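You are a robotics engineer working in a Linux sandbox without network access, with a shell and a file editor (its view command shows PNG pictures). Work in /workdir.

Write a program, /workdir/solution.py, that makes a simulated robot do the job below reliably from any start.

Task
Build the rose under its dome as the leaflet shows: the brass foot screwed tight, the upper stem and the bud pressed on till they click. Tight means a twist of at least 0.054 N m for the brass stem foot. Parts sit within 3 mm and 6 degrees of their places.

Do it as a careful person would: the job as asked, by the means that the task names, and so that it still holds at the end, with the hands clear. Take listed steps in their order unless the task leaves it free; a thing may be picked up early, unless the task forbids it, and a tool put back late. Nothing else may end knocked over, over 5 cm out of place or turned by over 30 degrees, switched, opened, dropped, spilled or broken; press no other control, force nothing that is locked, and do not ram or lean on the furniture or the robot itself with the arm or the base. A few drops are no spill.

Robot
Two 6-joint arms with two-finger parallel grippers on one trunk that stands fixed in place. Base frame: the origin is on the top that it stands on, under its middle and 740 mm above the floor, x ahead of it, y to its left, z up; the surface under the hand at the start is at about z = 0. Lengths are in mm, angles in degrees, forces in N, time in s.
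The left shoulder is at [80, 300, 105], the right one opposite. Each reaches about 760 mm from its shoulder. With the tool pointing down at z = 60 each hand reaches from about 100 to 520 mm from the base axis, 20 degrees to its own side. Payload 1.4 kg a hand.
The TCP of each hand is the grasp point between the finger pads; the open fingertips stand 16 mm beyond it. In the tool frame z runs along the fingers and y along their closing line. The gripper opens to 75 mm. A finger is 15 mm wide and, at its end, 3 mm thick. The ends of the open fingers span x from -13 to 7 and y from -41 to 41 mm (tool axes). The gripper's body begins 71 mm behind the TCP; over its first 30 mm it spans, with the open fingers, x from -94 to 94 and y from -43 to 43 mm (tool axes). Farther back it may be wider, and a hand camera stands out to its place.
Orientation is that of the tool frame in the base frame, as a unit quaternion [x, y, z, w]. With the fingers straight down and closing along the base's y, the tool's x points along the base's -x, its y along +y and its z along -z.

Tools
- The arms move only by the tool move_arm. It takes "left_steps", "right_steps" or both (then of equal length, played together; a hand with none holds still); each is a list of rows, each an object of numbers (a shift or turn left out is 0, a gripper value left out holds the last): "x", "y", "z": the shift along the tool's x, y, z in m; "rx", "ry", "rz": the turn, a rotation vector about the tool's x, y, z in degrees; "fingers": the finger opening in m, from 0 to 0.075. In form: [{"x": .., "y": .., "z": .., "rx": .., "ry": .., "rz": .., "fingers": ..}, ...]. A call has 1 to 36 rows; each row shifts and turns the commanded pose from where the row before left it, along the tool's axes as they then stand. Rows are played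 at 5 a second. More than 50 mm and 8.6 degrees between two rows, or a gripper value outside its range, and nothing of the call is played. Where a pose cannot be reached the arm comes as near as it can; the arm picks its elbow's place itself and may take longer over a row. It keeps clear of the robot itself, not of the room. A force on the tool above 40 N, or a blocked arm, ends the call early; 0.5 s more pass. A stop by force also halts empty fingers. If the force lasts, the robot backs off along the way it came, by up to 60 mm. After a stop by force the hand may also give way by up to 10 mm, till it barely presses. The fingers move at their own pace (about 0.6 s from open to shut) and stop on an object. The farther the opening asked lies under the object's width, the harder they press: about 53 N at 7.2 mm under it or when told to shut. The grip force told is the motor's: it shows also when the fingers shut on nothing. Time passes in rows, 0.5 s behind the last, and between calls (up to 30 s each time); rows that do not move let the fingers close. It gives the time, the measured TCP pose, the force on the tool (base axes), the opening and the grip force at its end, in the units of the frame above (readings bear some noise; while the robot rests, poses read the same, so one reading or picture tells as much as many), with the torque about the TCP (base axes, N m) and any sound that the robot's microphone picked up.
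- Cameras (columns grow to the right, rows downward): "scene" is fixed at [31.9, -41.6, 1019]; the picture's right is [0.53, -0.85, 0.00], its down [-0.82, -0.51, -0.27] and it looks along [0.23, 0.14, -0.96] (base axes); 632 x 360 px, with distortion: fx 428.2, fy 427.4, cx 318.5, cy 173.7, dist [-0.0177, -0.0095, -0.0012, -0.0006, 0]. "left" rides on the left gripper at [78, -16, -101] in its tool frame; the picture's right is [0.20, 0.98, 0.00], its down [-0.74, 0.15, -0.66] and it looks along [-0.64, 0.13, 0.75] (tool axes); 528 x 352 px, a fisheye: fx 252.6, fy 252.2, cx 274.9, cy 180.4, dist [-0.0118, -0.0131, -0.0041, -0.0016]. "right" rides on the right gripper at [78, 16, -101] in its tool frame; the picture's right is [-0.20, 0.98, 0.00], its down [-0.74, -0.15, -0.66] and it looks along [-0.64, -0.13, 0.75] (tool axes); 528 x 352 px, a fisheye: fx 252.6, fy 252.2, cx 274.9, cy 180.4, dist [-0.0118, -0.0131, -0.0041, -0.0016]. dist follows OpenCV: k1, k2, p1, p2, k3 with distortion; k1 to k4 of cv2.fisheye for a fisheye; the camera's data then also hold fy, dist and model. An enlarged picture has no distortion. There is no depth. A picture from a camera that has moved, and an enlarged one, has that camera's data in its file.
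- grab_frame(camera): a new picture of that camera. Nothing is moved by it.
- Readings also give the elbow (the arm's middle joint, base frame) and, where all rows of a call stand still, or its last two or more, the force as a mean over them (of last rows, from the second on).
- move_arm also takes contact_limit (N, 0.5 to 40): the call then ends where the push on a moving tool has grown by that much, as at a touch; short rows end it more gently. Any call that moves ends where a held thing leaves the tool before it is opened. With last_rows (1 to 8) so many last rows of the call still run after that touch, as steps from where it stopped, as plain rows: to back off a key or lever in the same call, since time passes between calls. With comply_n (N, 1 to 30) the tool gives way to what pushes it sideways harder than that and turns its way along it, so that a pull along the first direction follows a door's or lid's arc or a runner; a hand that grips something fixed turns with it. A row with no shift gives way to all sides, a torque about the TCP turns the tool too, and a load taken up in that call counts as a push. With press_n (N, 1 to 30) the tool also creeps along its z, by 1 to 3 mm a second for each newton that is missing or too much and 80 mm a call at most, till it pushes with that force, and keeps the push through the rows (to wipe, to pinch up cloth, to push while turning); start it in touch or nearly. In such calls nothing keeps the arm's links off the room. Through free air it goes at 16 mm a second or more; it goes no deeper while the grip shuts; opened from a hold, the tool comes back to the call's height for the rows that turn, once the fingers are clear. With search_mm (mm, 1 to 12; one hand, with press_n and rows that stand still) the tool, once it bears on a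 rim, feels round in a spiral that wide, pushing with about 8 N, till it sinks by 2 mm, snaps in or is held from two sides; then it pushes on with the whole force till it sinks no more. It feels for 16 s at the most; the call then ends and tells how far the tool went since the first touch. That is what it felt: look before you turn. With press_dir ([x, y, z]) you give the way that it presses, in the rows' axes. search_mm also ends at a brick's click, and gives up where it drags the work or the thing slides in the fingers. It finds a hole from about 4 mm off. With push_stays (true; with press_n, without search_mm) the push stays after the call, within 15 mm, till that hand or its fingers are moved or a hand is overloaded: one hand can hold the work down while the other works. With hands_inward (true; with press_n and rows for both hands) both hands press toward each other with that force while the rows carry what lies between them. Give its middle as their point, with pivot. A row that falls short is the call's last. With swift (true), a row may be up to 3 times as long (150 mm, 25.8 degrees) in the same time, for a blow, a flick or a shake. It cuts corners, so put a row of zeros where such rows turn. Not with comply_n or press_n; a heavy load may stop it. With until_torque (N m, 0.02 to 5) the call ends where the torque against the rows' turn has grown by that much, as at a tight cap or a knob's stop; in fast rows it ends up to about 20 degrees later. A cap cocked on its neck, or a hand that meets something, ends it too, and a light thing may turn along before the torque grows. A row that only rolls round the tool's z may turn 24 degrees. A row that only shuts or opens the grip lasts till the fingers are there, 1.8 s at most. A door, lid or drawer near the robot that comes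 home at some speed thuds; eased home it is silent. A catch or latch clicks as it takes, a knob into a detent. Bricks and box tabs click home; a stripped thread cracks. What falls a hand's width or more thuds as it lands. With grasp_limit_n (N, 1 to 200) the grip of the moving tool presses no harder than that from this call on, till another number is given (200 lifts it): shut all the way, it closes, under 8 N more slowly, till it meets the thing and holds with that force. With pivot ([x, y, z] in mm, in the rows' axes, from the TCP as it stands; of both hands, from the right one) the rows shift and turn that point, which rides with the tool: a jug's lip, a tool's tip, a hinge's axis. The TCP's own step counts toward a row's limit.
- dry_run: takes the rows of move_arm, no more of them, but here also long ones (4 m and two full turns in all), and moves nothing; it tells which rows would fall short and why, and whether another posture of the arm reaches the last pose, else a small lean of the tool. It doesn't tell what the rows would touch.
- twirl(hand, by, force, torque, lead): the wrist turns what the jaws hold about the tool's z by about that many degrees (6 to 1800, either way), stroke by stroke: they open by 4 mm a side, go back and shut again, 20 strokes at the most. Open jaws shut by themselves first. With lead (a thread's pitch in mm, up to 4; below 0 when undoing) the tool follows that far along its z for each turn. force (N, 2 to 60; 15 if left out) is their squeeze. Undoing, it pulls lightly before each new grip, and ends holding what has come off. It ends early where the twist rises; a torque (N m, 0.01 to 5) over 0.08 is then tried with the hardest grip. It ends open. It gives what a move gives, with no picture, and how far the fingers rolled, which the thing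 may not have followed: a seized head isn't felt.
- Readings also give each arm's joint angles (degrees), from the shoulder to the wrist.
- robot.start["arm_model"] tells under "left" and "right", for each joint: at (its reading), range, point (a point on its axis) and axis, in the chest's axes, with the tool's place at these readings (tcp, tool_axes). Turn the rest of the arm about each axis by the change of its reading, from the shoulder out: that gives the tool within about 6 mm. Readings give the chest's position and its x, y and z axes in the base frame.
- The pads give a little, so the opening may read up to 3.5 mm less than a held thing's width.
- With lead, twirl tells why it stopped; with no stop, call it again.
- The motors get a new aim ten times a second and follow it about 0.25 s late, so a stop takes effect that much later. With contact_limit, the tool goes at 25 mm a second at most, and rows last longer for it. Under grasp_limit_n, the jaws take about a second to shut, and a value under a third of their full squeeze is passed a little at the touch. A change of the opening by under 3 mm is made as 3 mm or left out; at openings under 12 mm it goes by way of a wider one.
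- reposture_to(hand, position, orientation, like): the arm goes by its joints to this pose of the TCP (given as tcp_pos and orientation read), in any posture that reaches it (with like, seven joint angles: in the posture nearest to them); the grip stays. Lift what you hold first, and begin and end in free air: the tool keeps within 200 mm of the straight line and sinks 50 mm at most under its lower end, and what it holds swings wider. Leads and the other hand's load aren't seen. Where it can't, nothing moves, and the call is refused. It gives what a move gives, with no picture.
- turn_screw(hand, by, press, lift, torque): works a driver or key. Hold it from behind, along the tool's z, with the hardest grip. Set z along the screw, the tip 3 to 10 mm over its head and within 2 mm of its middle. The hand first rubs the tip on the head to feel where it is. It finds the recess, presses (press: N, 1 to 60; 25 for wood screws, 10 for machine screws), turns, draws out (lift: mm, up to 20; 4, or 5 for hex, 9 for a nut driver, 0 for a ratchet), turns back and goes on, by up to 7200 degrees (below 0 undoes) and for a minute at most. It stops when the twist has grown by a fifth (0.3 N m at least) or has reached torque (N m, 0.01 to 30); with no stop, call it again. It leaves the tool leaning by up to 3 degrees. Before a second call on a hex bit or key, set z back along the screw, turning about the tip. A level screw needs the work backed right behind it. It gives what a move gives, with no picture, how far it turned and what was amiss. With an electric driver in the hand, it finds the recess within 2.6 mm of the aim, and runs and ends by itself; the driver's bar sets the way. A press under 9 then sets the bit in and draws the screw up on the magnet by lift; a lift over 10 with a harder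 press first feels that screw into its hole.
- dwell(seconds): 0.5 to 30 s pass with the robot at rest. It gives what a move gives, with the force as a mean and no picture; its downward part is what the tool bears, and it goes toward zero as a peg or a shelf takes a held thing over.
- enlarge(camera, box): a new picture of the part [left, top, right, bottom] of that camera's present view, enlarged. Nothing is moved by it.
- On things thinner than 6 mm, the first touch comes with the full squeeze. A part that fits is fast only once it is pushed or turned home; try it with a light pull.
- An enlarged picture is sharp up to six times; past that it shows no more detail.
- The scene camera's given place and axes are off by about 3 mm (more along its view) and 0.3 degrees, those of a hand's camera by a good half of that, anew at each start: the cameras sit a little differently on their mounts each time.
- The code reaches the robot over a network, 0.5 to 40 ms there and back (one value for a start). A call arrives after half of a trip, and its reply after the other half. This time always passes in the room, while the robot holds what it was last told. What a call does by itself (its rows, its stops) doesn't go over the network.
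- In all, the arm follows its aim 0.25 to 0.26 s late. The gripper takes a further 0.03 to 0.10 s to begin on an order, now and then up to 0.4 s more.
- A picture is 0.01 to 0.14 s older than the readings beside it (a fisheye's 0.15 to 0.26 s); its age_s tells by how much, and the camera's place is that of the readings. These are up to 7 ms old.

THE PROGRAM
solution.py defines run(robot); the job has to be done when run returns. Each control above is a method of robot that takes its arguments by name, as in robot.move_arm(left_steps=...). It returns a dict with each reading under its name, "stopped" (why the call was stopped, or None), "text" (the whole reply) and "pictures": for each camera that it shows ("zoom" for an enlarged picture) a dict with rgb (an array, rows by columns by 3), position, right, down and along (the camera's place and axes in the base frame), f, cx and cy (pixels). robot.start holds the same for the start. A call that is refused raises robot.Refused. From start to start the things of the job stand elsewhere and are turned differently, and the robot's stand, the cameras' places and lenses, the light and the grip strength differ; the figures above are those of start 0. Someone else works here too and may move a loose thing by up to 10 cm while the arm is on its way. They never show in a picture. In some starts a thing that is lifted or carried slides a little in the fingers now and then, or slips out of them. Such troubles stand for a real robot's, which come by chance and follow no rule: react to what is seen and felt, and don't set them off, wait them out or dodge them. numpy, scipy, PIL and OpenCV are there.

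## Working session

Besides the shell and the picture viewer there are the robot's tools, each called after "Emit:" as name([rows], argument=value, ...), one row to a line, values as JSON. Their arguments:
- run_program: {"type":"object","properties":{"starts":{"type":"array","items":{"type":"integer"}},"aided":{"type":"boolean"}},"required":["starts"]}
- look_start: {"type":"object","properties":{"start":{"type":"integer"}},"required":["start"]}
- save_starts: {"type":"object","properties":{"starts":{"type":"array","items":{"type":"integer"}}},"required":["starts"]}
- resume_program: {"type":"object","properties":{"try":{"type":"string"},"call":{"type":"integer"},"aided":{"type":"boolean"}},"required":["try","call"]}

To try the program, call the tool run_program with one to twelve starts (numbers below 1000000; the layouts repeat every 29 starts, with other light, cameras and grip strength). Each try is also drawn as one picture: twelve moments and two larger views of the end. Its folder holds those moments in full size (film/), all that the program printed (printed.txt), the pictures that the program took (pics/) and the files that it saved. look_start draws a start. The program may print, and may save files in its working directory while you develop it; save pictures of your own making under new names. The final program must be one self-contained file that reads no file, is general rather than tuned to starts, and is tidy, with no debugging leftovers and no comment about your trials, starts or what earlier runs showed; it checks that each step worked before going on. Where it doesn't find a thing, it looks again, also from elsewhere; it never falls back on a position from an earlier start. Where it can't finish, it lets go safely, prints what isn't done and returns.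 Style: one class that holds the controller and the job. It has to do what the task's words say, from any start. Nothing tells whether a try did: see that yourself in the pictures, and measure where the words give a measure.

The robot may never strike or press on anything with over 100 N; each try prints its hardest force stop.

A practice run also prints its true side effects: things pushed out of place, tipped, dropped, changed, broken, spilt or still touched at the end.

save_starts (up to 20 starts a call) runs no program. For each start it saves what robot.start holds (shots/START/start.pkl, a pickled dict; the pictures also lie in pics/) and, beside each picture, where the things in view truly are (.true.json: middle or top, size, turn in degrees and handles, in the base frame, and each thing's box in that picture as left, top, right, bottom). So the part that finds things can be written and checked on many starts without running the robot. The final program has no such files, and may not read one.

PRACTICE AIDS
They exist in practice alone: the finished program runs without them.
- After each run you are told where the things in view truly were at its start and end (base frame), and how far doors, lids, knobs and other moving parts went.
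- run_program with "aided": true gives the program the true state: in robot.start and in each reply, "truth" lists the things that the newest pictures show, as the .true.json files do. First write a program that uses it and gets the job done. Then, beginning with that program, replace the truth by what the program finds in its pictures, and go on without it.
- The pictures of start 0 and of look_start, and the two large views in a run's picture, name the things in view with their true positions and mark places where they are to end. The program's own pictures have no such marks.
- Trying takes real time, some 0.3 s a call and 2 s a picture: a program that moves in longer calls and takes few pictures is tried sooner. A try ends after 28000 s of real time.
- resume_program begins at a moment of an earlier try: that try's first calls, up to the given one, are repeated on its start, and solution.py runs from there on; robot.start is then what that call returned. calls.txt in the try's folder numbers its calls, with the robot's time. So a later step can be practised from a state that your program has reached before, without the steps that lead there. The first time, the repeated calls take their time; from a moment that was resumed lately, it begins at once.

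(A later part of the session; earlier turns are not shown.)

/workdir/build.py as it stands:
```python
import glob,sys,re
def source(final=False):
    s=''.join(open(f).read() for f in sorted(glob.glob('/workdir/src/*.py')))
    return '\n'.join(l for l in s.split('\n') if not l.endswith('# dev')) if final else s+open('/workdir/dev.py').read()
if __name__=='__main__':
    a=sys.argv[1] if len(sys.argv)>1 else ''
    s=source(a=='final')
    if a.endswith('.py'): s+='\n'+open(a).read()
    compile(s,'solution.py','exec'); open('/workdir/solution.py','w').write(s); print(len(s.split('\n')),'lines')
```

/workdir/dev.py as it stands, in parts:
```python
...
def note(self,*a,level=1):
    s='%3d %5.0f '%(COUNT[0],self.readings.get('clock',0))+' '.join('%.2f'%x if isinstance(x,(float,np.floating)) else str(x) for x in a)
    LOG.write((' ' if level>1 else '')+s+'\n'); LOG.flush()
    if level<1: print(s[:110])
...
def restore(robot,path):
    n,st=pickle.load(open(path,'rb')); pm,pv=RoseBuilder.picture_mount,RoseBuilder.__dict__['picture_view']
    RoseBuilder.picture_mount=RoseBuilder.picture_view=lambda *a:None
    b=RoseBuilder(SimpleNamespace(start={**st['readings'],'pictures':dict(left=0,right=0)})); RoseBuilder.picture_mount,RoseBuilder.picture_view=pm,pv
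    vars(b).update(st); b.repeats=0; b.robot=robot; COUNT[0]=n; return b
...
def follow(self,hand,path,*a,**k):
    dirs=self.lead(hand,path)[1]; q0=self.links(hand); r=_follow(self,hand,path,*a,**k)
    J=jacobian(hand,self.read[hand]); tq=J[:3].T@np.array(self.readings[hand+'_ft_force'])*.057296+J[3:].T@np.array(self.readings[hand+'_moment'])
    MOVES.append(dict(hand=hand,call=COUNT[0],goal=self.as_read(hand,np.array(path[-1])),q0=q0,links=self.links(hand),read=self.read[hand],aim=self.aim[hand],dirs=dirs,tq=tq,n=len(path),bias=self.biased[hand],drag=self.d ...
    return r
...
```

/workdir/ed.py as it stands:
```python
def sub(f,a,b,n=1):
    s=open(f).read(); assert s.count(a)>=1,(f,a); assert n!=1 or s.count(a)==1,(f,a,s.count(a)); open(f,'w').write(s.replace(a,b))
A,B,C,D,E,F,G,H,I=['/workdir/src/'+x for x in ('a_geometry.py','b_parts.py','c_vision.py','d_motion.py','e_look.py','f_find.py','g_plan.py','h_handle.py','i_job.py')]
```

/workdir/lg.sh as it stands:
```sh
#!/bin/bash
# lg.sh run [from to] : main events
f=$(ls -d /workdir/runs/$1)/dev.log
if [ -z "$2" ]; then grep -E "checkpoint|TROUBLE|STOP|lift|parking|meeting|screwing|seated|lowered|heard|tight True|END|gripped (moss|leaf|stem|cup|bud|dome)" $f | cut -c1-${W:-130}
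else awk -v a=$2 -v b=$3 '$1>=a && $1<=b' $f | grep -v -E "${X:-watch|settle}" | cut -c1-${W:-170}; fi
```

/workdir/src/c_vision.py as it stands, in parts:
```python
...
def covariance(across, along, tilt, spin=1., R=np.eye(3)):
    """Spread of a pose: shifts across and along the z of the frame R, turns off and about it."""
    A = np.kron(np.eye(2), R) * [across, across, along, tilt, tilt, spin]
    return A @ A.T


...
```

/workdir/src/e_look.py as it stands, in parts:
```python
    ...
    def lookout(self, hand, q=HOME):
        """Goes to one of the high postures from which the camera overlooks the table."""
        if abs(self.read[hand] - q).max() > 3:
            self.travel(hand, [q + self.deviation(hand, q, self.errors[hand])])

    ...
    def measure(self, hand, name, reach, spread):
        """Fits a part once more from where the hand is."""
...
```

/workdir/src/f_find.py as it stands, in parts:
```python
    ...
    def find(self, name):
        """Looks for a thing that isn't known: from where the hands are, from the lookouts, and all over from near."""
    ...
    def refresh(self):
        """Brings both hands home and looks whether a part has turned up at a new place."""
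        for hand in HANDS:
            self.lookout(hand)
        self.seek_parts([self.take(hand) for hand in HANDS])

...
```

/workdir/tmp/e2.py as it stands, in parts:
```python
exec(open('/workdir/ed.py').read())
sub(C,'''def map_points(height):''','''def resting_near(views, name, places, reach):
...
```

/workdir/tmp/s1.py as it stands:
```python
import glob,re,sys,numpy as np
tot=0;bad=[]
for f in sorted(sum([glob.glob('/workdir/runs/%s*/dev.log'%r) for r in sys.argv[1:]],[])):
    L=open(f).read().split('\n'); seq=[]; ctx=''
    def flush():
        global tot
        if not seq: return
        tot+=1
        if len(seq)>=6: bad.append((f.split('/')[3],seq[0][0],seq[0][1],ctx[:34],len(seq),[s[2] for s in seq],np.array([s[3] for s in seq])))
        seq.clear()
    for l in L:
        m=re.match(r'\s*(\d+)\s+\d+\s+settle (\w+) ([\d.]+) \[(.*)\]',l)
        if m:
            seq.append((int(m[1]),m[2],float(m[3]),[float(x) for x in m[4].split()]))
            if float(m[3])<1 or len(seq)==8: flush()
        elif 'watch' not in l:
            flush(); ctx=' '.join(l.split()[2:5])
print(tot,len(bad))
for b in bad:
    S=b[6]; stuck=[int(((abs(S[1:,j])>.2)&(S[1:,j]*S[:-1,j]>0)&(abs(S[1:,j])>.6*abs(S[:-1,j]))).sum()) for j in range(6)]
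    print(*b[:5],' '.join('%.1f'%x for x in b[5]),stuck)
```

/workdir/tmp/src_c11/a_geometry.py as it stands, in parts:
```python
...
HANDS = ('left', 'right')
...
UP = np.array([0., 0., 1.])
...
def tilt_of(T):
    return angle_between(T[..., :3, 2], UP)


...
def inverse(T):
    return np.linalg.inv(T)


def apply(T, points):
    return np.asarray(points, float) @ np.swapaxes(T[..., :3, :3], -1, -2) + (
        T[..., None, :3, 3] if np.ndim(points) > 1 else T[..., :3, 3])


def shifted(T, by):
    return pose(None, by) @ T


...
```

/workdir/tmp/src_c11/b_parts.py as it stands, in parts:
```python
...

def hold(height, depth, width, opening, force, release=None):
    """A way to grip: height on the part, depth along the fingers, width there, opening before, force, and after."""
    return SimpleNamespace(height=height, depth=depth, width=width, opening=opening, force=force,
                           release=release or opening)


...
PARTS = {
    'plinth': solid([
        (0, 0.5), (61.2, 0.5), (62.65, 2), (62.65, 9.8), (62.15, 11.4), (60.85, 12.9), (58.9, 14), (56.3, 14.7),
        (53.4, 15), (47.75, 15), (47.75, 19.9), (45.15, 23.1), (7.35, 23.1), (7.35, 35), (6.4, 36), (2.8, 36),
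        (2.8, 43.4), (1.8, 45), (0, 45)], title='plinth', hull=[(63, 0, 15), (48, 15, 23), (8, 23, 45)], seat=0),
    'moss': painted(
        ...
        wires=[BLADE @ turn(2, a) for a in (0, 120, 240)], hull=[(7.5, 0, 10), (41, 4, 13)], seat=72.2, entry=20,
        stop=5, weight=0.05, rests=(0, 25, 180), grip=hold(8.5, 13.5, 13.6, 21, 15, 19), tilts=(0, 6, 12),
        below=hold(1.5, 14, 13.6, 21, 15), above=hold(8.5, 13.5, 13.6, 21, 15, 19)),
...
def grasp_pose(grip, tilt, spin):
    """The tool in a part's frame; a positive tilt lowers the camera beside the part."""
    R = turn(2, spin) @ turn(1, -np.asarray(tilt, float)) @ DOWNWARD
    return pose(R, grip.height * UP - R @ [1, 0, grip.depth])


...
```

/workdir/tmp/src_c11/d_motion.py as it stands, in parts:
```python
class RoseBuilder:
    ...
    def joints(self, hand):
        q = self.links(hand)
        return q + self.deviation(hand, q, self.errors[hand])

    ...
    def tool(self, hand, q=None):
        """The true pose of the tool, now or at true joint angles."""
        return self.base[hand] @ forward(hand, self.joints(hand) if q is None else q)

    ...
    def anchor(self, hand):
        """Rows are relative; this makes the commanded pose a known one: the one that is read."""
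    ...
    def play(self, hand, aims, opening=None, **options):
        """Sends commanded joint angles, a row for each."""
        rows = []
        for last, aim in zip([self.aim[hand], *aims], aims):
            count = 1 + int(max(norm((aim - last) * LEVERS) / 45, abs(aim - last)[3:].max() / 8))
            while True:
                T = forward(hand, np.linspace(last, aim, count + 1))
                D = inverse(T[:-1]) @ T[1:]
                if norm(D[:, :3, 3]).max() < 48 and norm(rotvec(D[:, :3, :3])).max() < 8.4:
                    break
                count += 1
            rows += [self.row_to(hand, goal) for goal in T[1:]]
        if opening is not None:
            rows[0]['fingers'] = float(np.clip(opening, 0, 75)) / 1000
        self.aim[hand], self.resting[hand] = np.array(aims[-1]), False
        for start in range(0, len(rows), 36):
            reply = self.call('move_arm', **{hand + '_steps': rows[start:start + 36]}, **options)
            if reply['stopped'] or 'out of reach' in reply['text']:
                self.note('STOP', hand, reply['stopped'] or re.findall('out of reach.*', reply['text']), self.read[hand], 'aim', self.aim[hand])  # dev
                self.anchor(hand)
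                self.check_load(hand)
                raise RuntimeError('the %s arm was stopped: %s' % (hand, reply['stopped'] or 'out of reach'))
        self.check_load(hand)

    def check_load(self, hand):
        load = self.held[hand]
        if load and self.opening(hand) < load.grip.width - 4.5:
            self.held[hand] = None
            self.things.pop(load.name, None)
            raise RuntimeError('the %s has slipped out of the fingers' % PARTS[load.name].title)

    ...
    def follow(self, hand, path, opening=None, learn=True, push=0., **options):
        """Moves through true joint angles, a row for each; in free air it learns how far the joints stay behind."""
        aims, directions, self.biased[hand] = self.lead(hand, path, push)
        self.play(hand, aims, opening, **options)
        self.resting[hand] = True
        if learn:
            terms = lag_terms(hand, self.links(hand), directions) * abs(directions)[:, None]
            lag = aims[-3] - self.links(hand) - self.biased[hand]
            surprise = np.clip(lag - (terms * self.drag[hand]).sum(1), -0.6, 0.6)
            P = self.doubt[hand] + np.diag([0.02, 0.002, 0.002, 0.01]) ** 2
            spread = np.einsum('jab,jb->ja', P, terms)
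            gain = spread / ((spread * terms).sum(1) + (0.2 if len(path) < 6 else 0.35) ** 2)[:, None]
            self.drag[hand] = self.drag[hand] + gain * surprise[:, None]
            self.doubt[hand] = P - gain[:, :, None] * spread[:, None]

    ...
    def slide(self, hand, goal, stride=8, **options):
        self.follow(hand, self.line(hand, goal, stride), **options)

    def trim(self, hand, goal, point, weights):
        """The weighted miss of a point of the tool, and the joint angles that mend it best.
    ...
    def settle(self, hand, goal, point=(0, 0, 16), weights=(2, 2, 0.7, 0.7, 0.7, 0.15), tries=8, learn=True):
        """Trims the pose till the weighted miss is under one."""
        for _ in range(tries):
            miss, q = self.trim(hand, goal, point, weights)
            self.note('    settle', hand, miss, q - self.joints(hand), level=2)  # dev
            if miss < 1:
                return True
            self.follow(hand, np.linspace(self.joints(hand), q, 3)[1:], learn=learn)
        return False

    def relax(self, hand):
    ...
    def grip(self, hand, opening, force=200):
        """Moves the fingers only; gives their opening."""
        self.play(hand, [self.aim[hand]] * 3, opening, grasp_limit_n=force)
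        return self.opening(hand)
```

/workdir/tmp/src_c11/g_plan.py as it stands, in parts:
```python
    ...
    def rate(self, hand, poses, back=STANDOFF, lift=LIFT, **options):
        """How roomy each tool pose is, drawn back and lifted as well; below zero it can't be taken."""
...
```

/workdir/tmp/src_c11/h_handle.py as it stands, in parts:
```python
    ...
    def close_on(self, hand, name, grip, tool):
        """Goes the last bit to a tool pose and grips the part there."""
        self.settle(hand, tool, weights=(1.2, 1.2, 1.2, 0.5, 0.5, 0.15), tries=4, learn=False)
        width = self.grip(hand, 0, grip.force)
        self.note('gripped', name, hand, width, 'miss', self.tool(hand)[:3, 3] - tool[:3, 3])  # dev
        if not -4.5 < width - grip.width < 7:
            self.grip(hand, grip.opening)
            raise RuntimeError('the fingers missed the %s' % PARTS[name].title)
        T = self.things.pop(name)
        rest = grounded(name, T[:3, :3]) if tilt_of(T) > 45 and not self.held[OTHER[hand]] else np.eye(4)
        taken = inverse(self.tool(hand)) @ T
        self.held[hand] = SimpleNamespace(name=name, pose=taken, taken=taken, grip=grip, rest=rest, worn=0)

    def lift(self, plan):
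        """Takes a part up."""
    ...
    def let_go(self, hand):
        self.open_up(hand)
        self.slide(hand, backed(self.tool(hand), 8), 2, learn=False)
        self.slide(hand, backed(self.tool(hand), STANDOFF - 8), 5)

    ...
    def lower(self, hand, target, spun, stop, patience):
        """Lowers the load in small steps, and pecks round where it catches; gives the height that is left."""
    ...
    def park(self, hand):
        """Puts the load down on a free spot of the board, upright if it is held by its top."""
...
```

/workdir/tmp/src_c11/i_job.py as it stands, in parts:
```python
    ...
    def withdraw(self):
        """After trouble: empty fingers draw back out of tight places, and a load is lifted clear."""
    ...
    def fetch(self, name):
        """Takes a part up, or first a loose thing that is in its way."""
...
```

```bash
cd /workdir && cat > x25.py <<'EOF'
def run(robot):
    b=restore(robot,'/workdir/runs/053_start129/cp_leaf.pk'); h='right'
    def probe(label):
        q=b.aim[h].copy(); out=[]
        for goal in (-4,4):
            a=q+goal*np.array([1,0,0,0,1,1]); b.play(h,list(np.linspace(b.aim[h],a,10)[1:])+[a]*3); out.append((b.aim[h]-b.read[h])[[0,4,5]])
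        print(label,np.mean(out,0),b.readings['right_ft_force'])
    b.lookout('left'); b.lookout('right'); probe('first'); probe('again')
    b.anchor('left'); print(b.readings['right_ft_force']); probe('after reposture of left')
    a=b.aim['left']+[0,0,0,0,0,30]
    try: b.play('left',list(np.linspace(b.aim['left'],a,10)[1:]),until_torque=0.02)
    except RuntimeError as e: print(e)
    print(b.readings['right_ft_force']); probe('after stop of left')
    b.lookout('left')
    for k in range(3):
        try: b.fetch('leaf'); print('got',b.held['left'] and 1,b.held['right'] and 1); break
        except RuntimeError as e: print(e,b.readings['right_ft_force']); probe('after slip'); b.withdraw()
EOF
python build.py x25.py
```

```text
2326 lines
```

Emit:
resume_program(try="053_start129", call=555)

```text
start 129: the program ran to its end; ended at 1420 s after 97 calls; force stops 0; side effects: none; picture: runs/055_start129/film.png
truly, at the start (base frame, mm): round plinth middle [319.0, -140.0, 32.0], turned -97.0 degrees; moss ring middle [264.0, -1.0, 15.0], turned -93.0 degrees; leaf trio middle [356.0, 182.0, 9.0], turned -87.0 degrees; petal cup middle [401.0, -23.0, 23.0], turned 81.0 degrees; clear dome middle [399.0, -273.0, 100.0], turned -80.0 degrees; brass stem foot middle [314.0, -254.0, 16.0], turned -90.0 degrees; upper stem middle [221.0, -175.0, 18.0], turned 107.0 degrees; inner bud middle [405.0, 91.0, 29.0], turned -93.0 degrees; rose dome board middle [331.0, -140.0, 9.0], turned -93.0 degrees; kraft stock box middle [688.0, 296.0, 23.0], turned -94.0 degrees; kraft stock box middle [688.0, 204.0, 23.0], turned -88.0 degrees; kraft stock box middle [688.0, 388.0, 23.0], turned -87.0 degrees; rose dome leaflet middle [626.0, -135.0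, 133.0], turned -90.0 degrees; wreath board middle [475.0, 395.0, -250.0], turned -90.0 degrees
truly, at the end (base frame, mm): round plinth middle [321.0, -141.0, 32.0], turned -97.0 degrees; moss ring middle [321.0, -141.0, 38.0], turned -93.0 degrees; leaf trio middle [354.0, 182.0, 9.0], turned -101.0 degrees; petal cup middle [401.0, -23.0, 23.0], turned 81.0 degrees; clear dome middle [399.0, -273.0, 100.0], turned -80.0 degrees; brass stem foot middle [321.0, -141.0, 73.0], turned 98.0 degrees; upper stem middle [215.0, -176.0, 18.0], turned -173.0 degrees; inner bud middle [405.0, 91.0, 29.0], turned -93.0 degrees; kraft stock box middle [688.0, 204.0, 23.0], turned -88.0 degrees; rose dome board middle [332.0, -141.0, 9.0], turned -93.0 degrees; kraft stock box middle [688.0, 296.0, 23.0], turned -94.0 degrees; wreath board middle [475.0, 395.0, -250.0], turned -90.0 degrees; kraft stock box middle [688.0, 388.0, 23.0], turned -87.0 degrees; rose dome leaflet middle [626.0, -135.0, 133.0], turned -90.0 degrees
first [-0.22 -0.31 -0.14] [1.0, -2.8, -1.6]
again [ 0.15 -0.    0.17] [0.6, -2.9, -3.8]
[0.7, -2.4, -3.6]
after reposture of left [0.29 0.35 0.21] [-0.4, -3.3, -2.9]
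[-0.1, -2.1, -2.1]
after stop of left [0.08 0.16 0.07] [-0.1, -3.7, -2.7]
the left arm was stopped: stopped in row 1 (left hand): the held thing left the tool; the commanded pose is now the measured one [0.0, 0.3, 0.1]
after slip [-0.35 -0.91 -0.56] [-0.2, -2.8, -2.0]
the leaf trio has slipped out of the fingers [0.2, 0.2, -0.3]
after slip [-0.22 -1.26 -0.77] [0.4, -3.0, 1.3]
the leaf trio has slipped out of the fingers [0.4, 0.1, 0.3]
after slip [-0.05 -0.54 -0.91] [1.0, -1.0, 0.5]
```

```bash
cd /workdir && cat > tmp/e3.py <<'EOF'
exec(open('/workdir/ed.py').read())
sub(D,'''                self.anchor(hand)
                self.check_load(hand)
                raise''','''                for each in HANDS:
                    self.anchor(each)
                self.check_load(hand)
                raise''')
sub(D,'''"""Sends commanded joint angles, a row for each."""''','''"""Sends commanded joint angles, a row for each. A stop resets what both arms are commanded."""''')
sub(B,'''def hold(height, depth, width, opening, force, release=None):
    """A way to grip: height on the part, depth along the fingers, width there, opening before, force, and after."""
    return SimpleNamespace(height=height, depth=depth, width=width, opening=opening, force=force,
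                           release=release or opening)''','''def hold(height, depth, width, opening, force, release=None, push=0):
    """A way to grip: height on the part, depth along the fingers, width there, opening before, force, and after.

    With a push the fingertips follow the part's slope down while they close."""
    return SimpleNamespace(height=height, depth=depth, width=width, opening=opening, force=force,
                           release=release or opening, push=push)''')
sub(B,"grip=hold(8.5, 13.5, 13.6, 21, 15, 19), tilts","grip=hold(8.5, 13.5, 13.6, 21, 15, 19, 4), tilts")
sub(H,'''        width = self.grip(hand, 0, grip.force)
        self.note('gripped\'''','''        if grip.push:
            self.follow(hand, [self.joints(hand)], learn=False, push=grip.push)
        width = self.grip(hand, 0, grip.force)
        self.note('gripped\'''')
EOF
python tmp/e3.py && cat > x25.py <<'EOF'
def run(robot):
    b=restore(robot,'/workdir/runs/053_start129/cp_leaf.pk'); g=PARTS['leaf'].grip; b.refresh()
    for push,tilts in ((4,(0,)),(7,(0,)),(4,(12,)),(0,(0,)),(0,(12,)),(4,(0,)),(7,(0,)),(7,(12,))):
        g.push=push
        try:
            b.find('leaf'); T=b.things['leaf']; spins=np.arange(60,360,120); G=grasp_pose(g,tilts[0]+0*spins,spins); k=b.rate('left',T@G,opening=21,ignore=['leaf']).argmax()
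            b.lift(SimpleNamespace(name='leaf',hand='left',grip=g,grasp=G[k],tilt=tilts[0],score=0,direct=0)); L=b.held['left']
            tips=apply(inverse(L.pose),[[-5,7,16],[7,7,16],[-5,-7,16],[7,-7,16]]); print(push,tilts,'leaf tilt %.0f'%tilt_of(T),'tips h',tips[:,2],'x',apply(L.pose,[0,0,8])[0].round(1))
            if push==4 and tilts==(12,): b.park('left')
            else:
                b.slide('left',shifted(b.tool('left'),-33*UP),5); b.lower('left',T,b.tool('left'),-4,2); b.let_go('left'); b.measure('left','leaf',6,covariance(4,2,3,5))
        except RuntimeError as e: print(push,tilts,e); b.withdraw()
EOF
python build.py x25.py
```

```text
2326 lines
```

Emit:
resume_program(try="053_start129", call=555)

```text
start 129: the program ran to its end; ended at 1672 s after 221 calls; force stops 0; side effects: none; picture: runs/056_start129/film.png
truly, at the start (base frame, mm): round plinth middle [319.0, -140.0, 32.0], turned -97.0 degrees; moss ring middle [264.0, -1.0, 15.0], turned -93.0 degrees; leaf trio middle [356.0, 182.0, 9.0], turned -87.0 degrees; petal cup middle [401.0, -23.0, 23.0], turned 81.0 degrees; clear dome middle [399.0, -273.0, 100.0], turned -80.0 degrees; brass stem foot middle [314.0, -254.0, 16.0], turned -90.0 degrees; upper stem middle [221.0, -175.0, 18.0], turned 107.0 degrees; inner bud middle [405.0, 91.0, 29.0], turned -93.0 degrees; rose dome board middle [331.0, -140.0, 9.0], turned -93.0 degrees; kraft stock box middle [688.0, 296.0, 23.0], turned -94.0 degrees; kraft stock box middle [688.0, 204.0, 23.0], turned -88.0 degrees; kraft stock box middle [688.0, 388.0, 23.0], turned -87.0 degrees; rose dome leaflet middle [626.0, -135.0, 133.0], turned -90.0 degrees; wreath board middle [475.0, 395.0, -250.0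], turned -90.0 degrees
truly, at the end (base frame, mm): round plinth middle [321.0, -141.0, 32.0], turned -97.0 degrees; moss ring middle [321.0, -141.0, 38.0], turned -93.0 degrees; leaf trio middle [296.0, 103.0, 16.0], turned 171.0 degrees; petal cup middle [401.0, -23.0, 23.0], turned 81.0 degrees; clear dome middle [399.0, -273.0, 100.0], turned -80.0 degrees; brass stem foot middle [321.0, -141.0, 73.0], turned 98.0 degrees; upper stem middle [218.0, -175.0, 18.0], turned 180.0 degrees; inner bud middle [405.0, 91.0, 29.0], turned -93.0 degrees; rose dome board middle [332.0, -141.0, 9.0], turned -93.0 degrees; rose dome leaflet middle [626.0, -135.0, 133.0], turned -90.0 degrees; kraft stock box middle [688.0, 204.0, 23.0], turned -88.0 degrees; kraft stock box middle [688.0, 296.0, 23.0], turned -94.0 degrees
4 (0,) leaf tilt 6 tips h [8.35 8.32 7.84 7.81] x -1.1
7 (0,) leaf tilt 7 tips h [8.06 7.15 7.67 6.76] x -0.8
4 (12,) leaf tilt 7 tips h [8.47 5.38 7.71 4.62] x 0.3
0 (0,) the fingers missed the leaf trio
0 (12,) leaf tilt 1 tips h [9.   6.47 8.9  6.37] x 0.7
4 (0,) leaf tilt 1 tips h [7.31 6.69 7.6  6.99] x 0.0
7 (0,) leaf tilt 1 tips h [7.03 4.65 7.57 5.19] x -0.4
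7 (12,) leaf tilt 1 tips h [6.51 3.88 6.3  3.67] x -2.6
```

```bash
cd /workdir && sed -i 's/grip=hold(8.5, 13.5, 13.6, 21, 15, 19, 4), tilts=(0, 6, 12)/grip=hold(8.5, 13.5, 13.6, 21, 15, 19, 6), tilts=(12, 6, 0)/' src/b_parts.py && grep -n "19, 6" src/b_parts.py | cut -c1-140; X=watch W=130 ./lg.sh 053_start127 815 872 | grep -v "base\|load"; X=watch W=130 ./lg.sh 053_start129 1204 1233 | grep -v "base\|load"
```

```text
72:        stop=5, weight=0.05, rests=(0, 25, 180), grip=hold(8.5, 13.5, 13.6, 21, 15, 19, 6), tilts=(12, 6, 0),
821  1756 offset dome [ -3.52   5.42 160.21] 1.86
 821  1756     settle left 3.72 [ 0.   -1.72  3.48 -3.46 -0.38  0.  ]
 822  1760     settle left 3.44 [ 0.   -0.51  0.   -1.14  0.    0.  ]
 823  1762     settle left 2.42 [ 0.   -0.36  0.   -0.79 -0.18  0.  ]
 824  1764     settle left 2.64 [ 0.   -0.31  0.   -0.81  0.38  0.  ]
 825  1767     settle left 1.85 [ 0.    0.    0.   -0.54  0.28  0.  ]
 826  1769     settle left 1.40 [ 0.    0.    0.   -0.37 -0.31  0.  ]
 827  1772     settle left 1.29 [ 0.    0.    0.   -0.39  0.    0.16]
 828  1774     settle left 1.19 [ 0.    0.    0.   -0.37 -0.12 -0.18]
831  1776 offset dome [ -1.44  -1.64 159.86] 0.41
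833  1776 offset dome [ -1.55  -1.86 160.05] 0.43
 834  1784     settle left 1.40 [ 0.   -0.23  0.   -0.43  0.    0.  ]
 835  1786     settle left 1.44 [ 0.   -0.21  0.   -0.44  0.    0.  ]
 836  1788     settle left 1.42 [ 0.   -0.18  0.   -0.44  0.    0.  ]
 837  1791     settle left 1.20 [ 0.   -0.12  0.   -0.37  0.    0.  ]
 838  1793     settle left 0.82 [ 0.    0.    0.   -0.26  0.   -0.12]
840  1793 offset dome [-1.42  2.35 98.62] 1.09
 840  1793     settle left 1.67 [ 0.    0.    0.   -0.52 -1.26 -1.4 ]
 841  1796     settle left 0.83 [ 0.    0.    0.   -0.12 -0.33  0.  ]
843  1796 offset dome [ 0.54  1.11 99.72] 0.41
845  1796 offset dome [ 0.51  1.13 99.73] 0.41
 846  1804     settle left 0.54 [ 0.   -0.12  0.   -0.14  0.28  0.29]
848  1804 offset dome [ 0.08  1.99 48.01] 0.59
850  1804 offset dome [ 0.12  2.16 47.8 ] 0.61
 851  1810     settle left 2.73 [ 0.   -0.13  0.   -0.15  0.9   0.61]
 852  1812     settle left 2.07 [ 0.    0.    0.   -0.28  0.   -0.14]
 853  1814     settle left 2.31 [ 0.   -0.12  0.   -0.28  0.    0.13]
 854  1817     settle left 2.24 [ 0.    0.    0.   -0.26  0.24  0.  ]
 855  1819     settle left 3.13 [ 0.    0.    0.   -0.27 -0.45  0.  ]
 856  1822     settle left 1.87 [ 0.    0.    0.   -0.21 -0.19  0.  ]
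 857  1824     settle left 1.86 [ 0.    0.    0.   -0.22  0.   -0.25]
 858  1826     settle left 2.14 [ 0.    0.    0.   -0.26  0.    0.23]
861  1828 offset dome [ 0.26 -0.94 14.01] 0.13
862  1832   down 0 [-3.04  5.16  7.48] ft [-0.4, 0.0, 0.9]
863  1835   down 0 [0.32 2.25 3.82] ft [-1.1, -0.1, -0.5]
864  1837   down 0 [1.24 1.71 3.46] ft [1.5, -1.8, 0.9]
865  1840   down 1 [ 0.48  1.9  -0.45] ft [0.2, -1.1, 2.2]
865  1840 lowered dome -0.45
871  1848 measure dome right q 0.58 like 0.00 shown 0.79 [391.05  19.1   25.57] tilt 0.07 shift [-1.16 -0.77  0.97] turn 0.17
871  1848 seated dome [-1.16 -0.77  0.97] 0.17
1204  2555 offset dome [-1.55 -0.45 49.66] 0.30
 1205  2561     settle right 2.93 [-0.12  0.    0.   -0.38 -0.18  0.  ]
 1206  2563     settle right 2.85 [ 0.    0.    0.   -0.36  0.    0.14]
 1207  2566     settle right 3.01 [ 0.    0.    0.   -0.39  0.    0.12]
 1208  2568     settle right 2.83 [ 0.   -0.12  0.   -0.34  0.    0.  ]
 1209  2570     settle right 2.93 [ 0.   -0.12  0.   -0.35  0.    0.12]
 1210  2573     settle right 3.11 [ 0.   -0.12  0.   -0.37  0.    0.  ]
 1211  2575     settle right 3.15 [ 0.   -0.12  0.   -0.37  0.   -0.22]
 1212  2577     settle right 2.14 [ 0.    0.    0.   -0.28  0.    0.  ]
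1215  2580 offset dome [-1.27 -0.29 14.18] 0.67
 1215  2580     settle right 1.71 [ 0.    0.16  0.   -0.24  0.   -0.12]
 1216  2583     settle right 1.10 [ 0.   -0.38  0.    0.    0.    0.16]
 1217  2585     settle right 1.31 [ 0.   -0.39  0.    0.   -0.64 -0.75]
 1218  2588     settle right 0.60 [ 0.  -0.2  0.   0.   0.   0. ]
1220  2588 offset dome [-0.74  0.57 13.93] 0.53
1221  2591   down 0 [-0.7   0.63 10.44] ft [0.2, 0.5, 0.3]
1222  2594   down 0 [0.84 0.85 8.47] ft [-1.1, 0.0, -1.2]
1223  2596   down 0 [-0.57  0.27  5.08] ft [3.1, 0.7, -0.2]
1224  2599   down 0 [ 1.16 -0.09  1.72] ft [-0.1, 1.7, 1.2]
1225  2602   down 0 [0.64 0.9  1.88] ft [-1.5, 0.1, 1.4]
1226  2604   down 1 [1.2  1.37 2.3 ] ft [-1.0, -0.5, 0.8]
1227  2607   down 2 [1.19 0.76 2.14] ft [-2.0, -0.6, 1.1]
1227  2607 lowered dome 1.72
1233  2615 measure dome left q 0.59 like 0.00 shown 0.99 [ 324.69 -141.25   26.18] tilt 0.26 shift [ 0.71  1.17 -1.55] turn 0.11
1233  2615 seated dome [0.72 1.17 1.48] 0.11
```

```bash
cd /workdir && cat > tmp/e4.py <<'EOF'
exec(open('/workdir/ed.py').read())
sub(D,'''            P = self.doubt[hand] + np.diag([0.02, 0.002, 0.002, 0.01]) ** 2
''','''            weight = PARTS[self.held[hand].name].weight if self.held[hand] else 0
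            P = self.doubt[hand] + np.diag([0.02, 0.002, 0.002, max(0.01, 0.07 * weight)]) ** 2
''')
sub(D,'''        """Trims the pose till the weighted miss is under one."""
        for _ in range(tries):
            miss, q = self.trim(hand, goal, point, weights)
            self.note('    settle', hand, miss, q - self.joints(hand), level=2)  # dev
            if miss < 1:
                return True
            self.follow(hand, np.linspace(self.joints(hand), q, 3)[1:], learn=learn)
        return False
''','''        """Trims the pose till the weighted miss is under one. A joint that has stuck is urged on."""
        urge = np.zeros(6)
        for _ in range(tries):
            miss, q = self.trim(hand, goal, point, weights)
            self.note('    settle', hand, miss, q - self.joints(hand), level=2)  # dev
            if miss < 1:
                return
            step = q - self.joints(hand)
            urge *= urge * step > 0
            self.follow(hand, np.linspace(self.joints(hand), q + urge, 3)[1:], learn=learn)
            short = q - self.joints(hand)
            urge = np.clip(urge + 0.6 * short, -0.5, 0.5) * (short * step > 0.6 * step ** 2)
''')
EOF
python tmp/e4.py && grep -n "self.settle" src/*.py | cut -c1-110; python build.py
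```

```text
src/h_handle.py:12:        self.settle(hand, backed(self.things[name] @ grasp, 5), weights=(1.2, 1.2, 0.8, 0.5
src/h_handle.py:17:        self.settle(hand, tool, weights=(1.2, 1.2, 1.2, 0.5, 0.5, 0.15), tries=4, learn=Fal
src/h_handle.py:120:        self.settle(hand, shifted(goal, 5 * UP), load.pose[:3, 3], (0.4, 0.4, 0.5, 0.7, 0.
src/h_handle.py:142:            self.settle(hand, goal, point, 1.35 * weights)
2318 lines
```

Emit:
run_program(starts=[16,17,18,19,20,158])

```text
start 16: the program ran to its end; ended at 2134 s after 1016 calls; force stops 0; side effects: none; picture: runs/057_start16/film.png
truly, at the start (base frame, mm): round plinth middle [314.0, -42.0, 32.0], turned -91.0 degrees; moss ring middle [270.0, 94.0, 15.0], turned -91.0 degrees; leaf trio middle [349.0, 249.0, 16.0], turned -54.0 degrees; petal cup middle [405.0, 83.0, 23.0], turned 150.0 degrees; clear dome middle [414.0, -178.0, 100.0], turned -91.0 degrees; brass stem foot middle [327.0, -199.0, 16.0], turned -65.0 degrees; upper stem middle [170.0, 24.0, 9.0], turned -18.0 degrees; inner bud middle [503.0, 144.0, 16.0], turned -47.0 degrees; rose dome board middle [344.0, -42.0, 9.0], turned -91.0 degrees; kraft stock box middle [688.0, 304.0, 23.0], turned -88.0 degrees; kraft stock box middle [688.0, 396.0, 23.0], turned -94.0 degrees; rose dome leaflet middle [623.0, -53.0, 133.0], turned -90.0 degrees; kraft stock box middle [688.0, 488.0, 23.0], turned -87.0 degrees
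truly, at the end (base frame, mm): round plinth middle [315.0, -42.0, 32.0], turned -93.0 degrees; moss ring middle [315.0, -41.0, 38.0], turned 84.0 degrees; leaf trio middle [309.0, -47.0, 88.0], turned -134.0 degrees; petal cup middle [314.0, -41.0, 133.0], turned 135.0 degrees; clear dome middle [314.0, -43.0, 115.0], turned -68.0 degrees; brass stem foot middle [315.0, -42.0, 73.0], turned 47.0 degrees; upper stem middle [315.0, -42.0, 114.0], turned -33.0 degrees; inner bud middle [315.0, -42.0, 147.0], turned 151.0 degrees
561  1238 TROUBLE the upper stem is not where it was
1016  2134 END ['moss', 'foot', 'leaf', 'stem', 'cup', 'bud', 'dome']

start 17: the program ran to its end; ended at 2006 s after 957 calls; force stops 0; side effects: none; picture: runs/057_start17/film.png
truly, at the start (base frame, mm): round plinth middle [254.0, 22.0, 32.0], turned 173.0 degrees; moss ring middle [227.0, 143.0, 15.0], turned -90.0 degrees; leaf trio middle [214.0, 231.0, 16.0], turned -130.0 degrees; petal cup middle [337.0, 142.0, 23.0], turned -90.0 degrees; clear dome middle [366.0, -140.0, 100.0], turned 28.0 degrees; brass stem foot middle [362.0, 16.0, 16.0], turned 103.0 degrees; upper stem middle [183.0, -223.0, 18.0], turned 179.0 degrees; inner bud middle [328.0, 226.0, 29.0], turned -47.0 degrees; kraft stock box middle [638.0, 354.0, 23.0], turned -88.0 degrees; rose dome leaflet middle [559.0, 42.0, 133.0], turned -93.0 degrees; kraft stock box middle [638.0, 446.0, 23.0], turned -94.0 degrees; rose dome board middle [301.0, 8.0, 9.0], turned -90.0 degrees; kraft stock box middle [638.0, 538.0, 23.0], turned -87.0 degrees
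truly, at the end (base frame, mm): round plinth middle [254.0, 22.0, 32.0], turned 173.0 degrees; moss ring middle [253.0, 23.0, 38.0], turned -99.0 degrees; leaf trio middle [252.0, 14.0, 88.0], turned -103.0 degrees; petal cup middle [253.0, 23.0, 133.0], turned -107.0 degrees; clear dome middle [254.0, 22.0, 115.0], turned 59.0 degrees; brass stem foot middle [254.0, 22.0, 73.0], turned -151.0 degrees; upper stem middle [254.0, 22.0, 114.0], turned 66.0 degrees; inner bud middle [254.0, 22.0, 147.0], turned -86.0 degrees
957  2006 END ['moss', 'foot', 'leaf', 'stem', 'cup', 'bud', 'dome']

start 18: the program ran to its end; ended at 2088 s after 976 calls; force stops 0; side effects: none; picture: runs/057_start18/film.png
truly, at the start (base frame, mm): round plinth middle [232.0, -45.0, 32.0], turned 98.0 degrees; moss ring middle [258.0, -252.0, 15.0], turned 171.0 degrees; petal cup middle [359.0, 19.0, 23.0], turned -117.0 degrees; clear dome middle [370.0, -254.0, 100.0], turned -79.0 degrees; brass stem foot middle [368.0, -124.0, 16.0], turned 94.0 degrees; upper stem middle [118.0, -10.0, 8.0], turned 178.0 degrees; inner bud middle [269.0, 237.0, 20.0], turned -120.0 degrees; kraft stock box middle [638.0, 254.0, 23.0], turned -88.0 degrees; kraft stock box middle [638.0, 346.0, 23.0], turned -94.0 degrees; kraft stock box middle [638.0, 438.0, 23.0], turned -87.0 degrees; rose dome board middle [290.0, -100.0, 9.0], turned -90.0 degrees; rose dome leaflet middle [556.0, -87.0, 133.0], turned -90.0 degrees; wreath board middle [425.0, 445.0, -250.0], turned -90.0 degrees
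truly, at the end (base frame, mm): round plinth middle [233.0, -47.0, 32.0], turned 91.0 degrees; moss ring middle [234.0, -46.0, 38.0], turned 12.0 degrees; leaf trio middle [231.0, -39.0, 88.0], turned 110.0 degrees; petal cup middle [233.0, -47.0, 133.0], turned -132.0 degrees; clear dome middle [234.0, -46.0, 115.0], turned -26.0 degrees; brass stem foot middle [233.0, -47.0, 73.0], turned 103.0 degrees; upper stem middle [233.0, -47.0, 114.0], turned -9.0 degrees; inner bud middle [233.0, -47.0, 147.0], turned 168.0 degrees; rose dome board middle [290.0, -100.0, 9.0], turned -90.0 degrees; rose dome leaflet middle [556.0, -87.0, 133.0], turned -90.0 degrees
976  2088 END ['moss', 'foot', 'leaf', 'stem', 'cup', 'bud', 'dome']

start 19: the program ran to its end; ended at 1887 s after 895 calls; force stops 0; side effects: none; picture: runs/057_start19/film.png
truly, at the start (base frame, mm): round plinth middle [274.0, -51.0, 32.0], turned -169.0 degrees; moss ring middle [305.0, 79.0, 15.0], turned 20.0 degrees; leaf trio middle [300.0, 207.0, 16.0], turned -94.0 degrees; petal cup middle [394.0, 54.0, 23.0], turned 93.0 degrees; clear dome middle [355.0, -192.0, 100.0], turned 173.0 degrees; brass stem foot middle [265.0, -196.0, 37.0], turned -86.0 degrees; upper stem middle [210.0, -215.0, 18.0], turned -6.0 degrees; inner bud middle [439.0, 135.0, 29.0], turned -7.0 degrees; rose dome board middle [336.0, -56.0, 9.0], turned -86.0 degrees; kraft stock box middle [688.0, 304.0, 23.0], turned -88.0 degrees; kraft stock box middle [688.0, 396.0, 23.0], turned -94.0 degrees; rose dome leaflet middle [613.0, 10.0, 133.0], turned -93.0 degrees; kraft stock box middle [688.0, 488.0, 23.0], turned -87.0 degrees
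truly, at the end (base frame, mm): round plinth middle [274.0, -51.0, 32.0], turned -175.0 degrees; moss ring middle [274.0, -52.0, 38.0], turned 87.0 degrees; leaf trio middle [270.0, -58.0, 88.0], turned -119.0 degrees; petal cup middle [275.0, -51.0, 133.0], turned 91.0 degrees; clear dome middle [273.0, -51.0, 115.0], turned -159.0 degrees; brass stem foot middle [274.0, -51.0, 73.0], turned 176.0 degrees; upper stem middle [274.0, -51.0, 114.0], turned -51.0 degrees; inner bud middle [274.0, -51.0, 147.0], turned -48.0 degrees; rose dome board middle [336.0, -56.0, 9.0], turned -86.0 degrees
895  1887 END ['moss', 'foot', 'leaf', 'stem', 'cup', 'bud', 'dome']

start 20: the program ran to its end; ended at 1964 s after 924 calls; force stops 0; side effects: none; picture: runs/057_start20/film.png
truly, at the start (base frame, mm): round plinth middle [310.0, 50.0, 32.0], turned -90.0 degrees; moss ring middle [278.0, 208.0, 15.0], turned 35.0 degrees; leaf trio middle [463.0, 192.0, 16.0], turned 164.0 degrees; petal cup middle [375.0, 185.0, 23.0], turned -90.0 degrees; clear dome middle [412.0, -85.0, 100.0], turned -90.0 degrees; brass stem foot middle [260.0, -44.0, 16.0], turned -167.0 degrees; upper stem middle [225.0, -44.0, 17.0], turned 172.0 degrees; inner bud middle [264.0, 304.0, 29.0], turned 6.0 degrees; rose dome board middle [340.0, 50.0, 9.0], turned -90.0 degrees; rose dome leaflet middle [622.0, 77.0, 133.0], turned -91.0 degrees; kraft stock box middle [688.0, 404.0, 23.0], turned -88.0 degrees; kraft stock box middle [688.0, 496.0, 23.0], turned -94.0 degrees; kraft stock box middle [688.0, 588.0, 23.0], turned -87.0 degrees
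truly, at the end (base frame, mm): round plinth middle [310.0, 50.0, 32.0], turned -92.0 degrees; moss ring middle [311.0, 49.0, 38.0], turned 158.0 degrees; leaf trio middle [306.0, 56.0, 88.0], turned 127.0 degrees; petal cup middle [310.0, 50.0, 133.0], turned -109.0 degrees; clear dome middle [310.0, 49.0, 115.0], turned -90.0 degrees; brass stem foot middle [310.0, 50.0, 73.0], turned -112.0 degrees; upper stem middle [310.0, 50.0, 114.0], turned 96.0 degrees; inner bud middle [310.0, 50.0, 147.0], turned -105.0 degrees; rose dome board middle [340.0, 50.0, 9.0], turned -90.0 degrees
924  1964 END ['moss', 'foot', 'leaf', 'stem', 'cup', 'bud', 'dome']

start 158: the program ran to its end; ended at 2153 s after 1005 calls; force stops 0; side effects: none; picture: runs/057_start158/film.png
truly, at the start (base frame, mm): round plinth middle [319.0, -140.0, 32.0], turned -97.0 degrees; moss ring middle [264.0, -1.0, 15.0], turned -93.0 degrees; leaf trio middle [356.0, 182.0, 9.0], turned -87.0 degrees; petal cup middle [401.0, -23.0, 23.0], turned 81.0 degrees; clear dome middle [396.0, -275.0, 100.0], turned -78.0 degrees; brass stem foot middle [314.0, -254.0, 16.0], turned -90.0 degrees; upper stem middle [221.0, -175.0, 18.0], turned 107.0 degrees; inner bud middle [405.0, 91.0, 29.0], turned -93.0 degrees; rose dome board middle [331.0, -140.0, 9.0], turned -93.0 degrees; kraft stock box middle [688.0, 296.0, 23.0], turned -94.0 degrees; kraft stock box middle [688.0, 204.0, 23.0], turned -88.0 degrees; kraft stock box middle [688.0, 388.0, 23.0], turned -87.0 degrees; rose dome leaflet middle [626.0, -135.0, 133.0], turned -90.0 degrees
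truly, at the end (base frame, mm): round plinth middle [320.0, -141.0, 32.0], turned -97.0 degrees; moss ring middle [320.0, -141.0, 38.0], turned -83.0 degrees; leaf trio middle [327.0, -144.0, 88.0], turned -28.0 degrees; petal cup middle [320.0, -141.0, 133.0], turned 74.0 degrees; clear dome middle [321.0, -140.0, 115.0], turned -48.0 degrees; brass stem foot middle [320.0, -141.0, 73.0], turned -35.0 degrees; upper stem middle [320.0, -141.0, 114.0], turned 74.0 degrees; inner bud middle [320.0, -141.0, 147.0], turned -113.0 degrees; rose dome board middle [331.0, -141.0, 9.0], turned -93.0 degrees
1005  2153 END ['moss', 'foot', 'leaf', 'stem', 'cup', 'bud', 'dome']
```

```bash
cd /workdir && python tmp/s1.py 057 | head -1; grep -h "gripped leaf" runs/057*/dev.log | cut -c1-80; for d in runs/057*; do echo $d; grep -B9 "tight True" $d/dev.log | grep "turn \|tight True" | grep -v measure | tail -4 | cut -c1-70; done; ls runs/057_start16 | grep -v "^v\|^cp_"
```

```text
307 27
556  1242 gripped leaf left 13.40 miss [ 0.47 -0.89 -1.57]
595  1335 gripped leaf right 13.90 miss [-1.13 -1.07 -0.5 ]
516  1150 gripped leaf left 13.70 miss [-0.22 -0.23  0.09]
527  1161 gripped leaf left 13.40 miss [ 0.63  0.15 -0.61]
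573  1291 gripped leaf right 13.80 miss [-0.36  0.48 -1.18]
470  1044 gripped leaf left 13.40 miss [-0.81  0.62 -0.7 ]
515  1159 gripped leaf left 14.40 miss [-1.29  0.64 -2.74]
runs/057_start158
525  1187   turn 443.00 0.14 0.06 16.90
526  1190   turn 425.00 0.22 0.06 17.60
527  1192   turn 422.00 0.24 0.06 17.60
532  1196 stroke 11 height -0.32 tight True 0.02
runs/057_start16
483  1088   turn 484.00 0.03 0.07 17.60
484  1091   turn 466.00 0.31 0.07 17.30
485  1093   turn 463.00 0.28 0.07 17.60
490  1097 stroke 9 height -0.75 tight True 0.03
runs/057_start17
498  1104   turn 458.00 0.18 0.07 17.10
499  1107   turn 440.00 0.26 0.07 17.60
500  1110   turn 437.00 0.22 0.07 17.90
505  1113 stroke 9 height 0.03 tight True 0.06
runs/057_start18
532  1211   turn 455.00 0.07 0.07 17.40
533  1214   turn 437.00 0.29 0.07 17.10
534  1216   turn 434.00 0.31 0.07 17.10
539  1220 stroke 9 height -0.40 tight True 0.07
runs/057_start19
439   985   turn 473.00 0.17 0.07 17.00
440   987   turn 455.00 0.30 0.07 17.60
441   990   turn 452.00 0.25 0.07 17.90
446   994 stroke 9 height -0.38 tight True 0.10
runs/057_start20
487  1105   turn 512.00 0.05 0.07 18.00
488  1108   turn 494.00 0.25 0.07 16.80
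489  1110   turn 491.00 0.21 0.07 16.80
494  1114 stroke 9 height -0.31 tight True 0.05
calls.txt
dev.log
film
film.png
moves.pk
pics
printed.txt
solution.py
```

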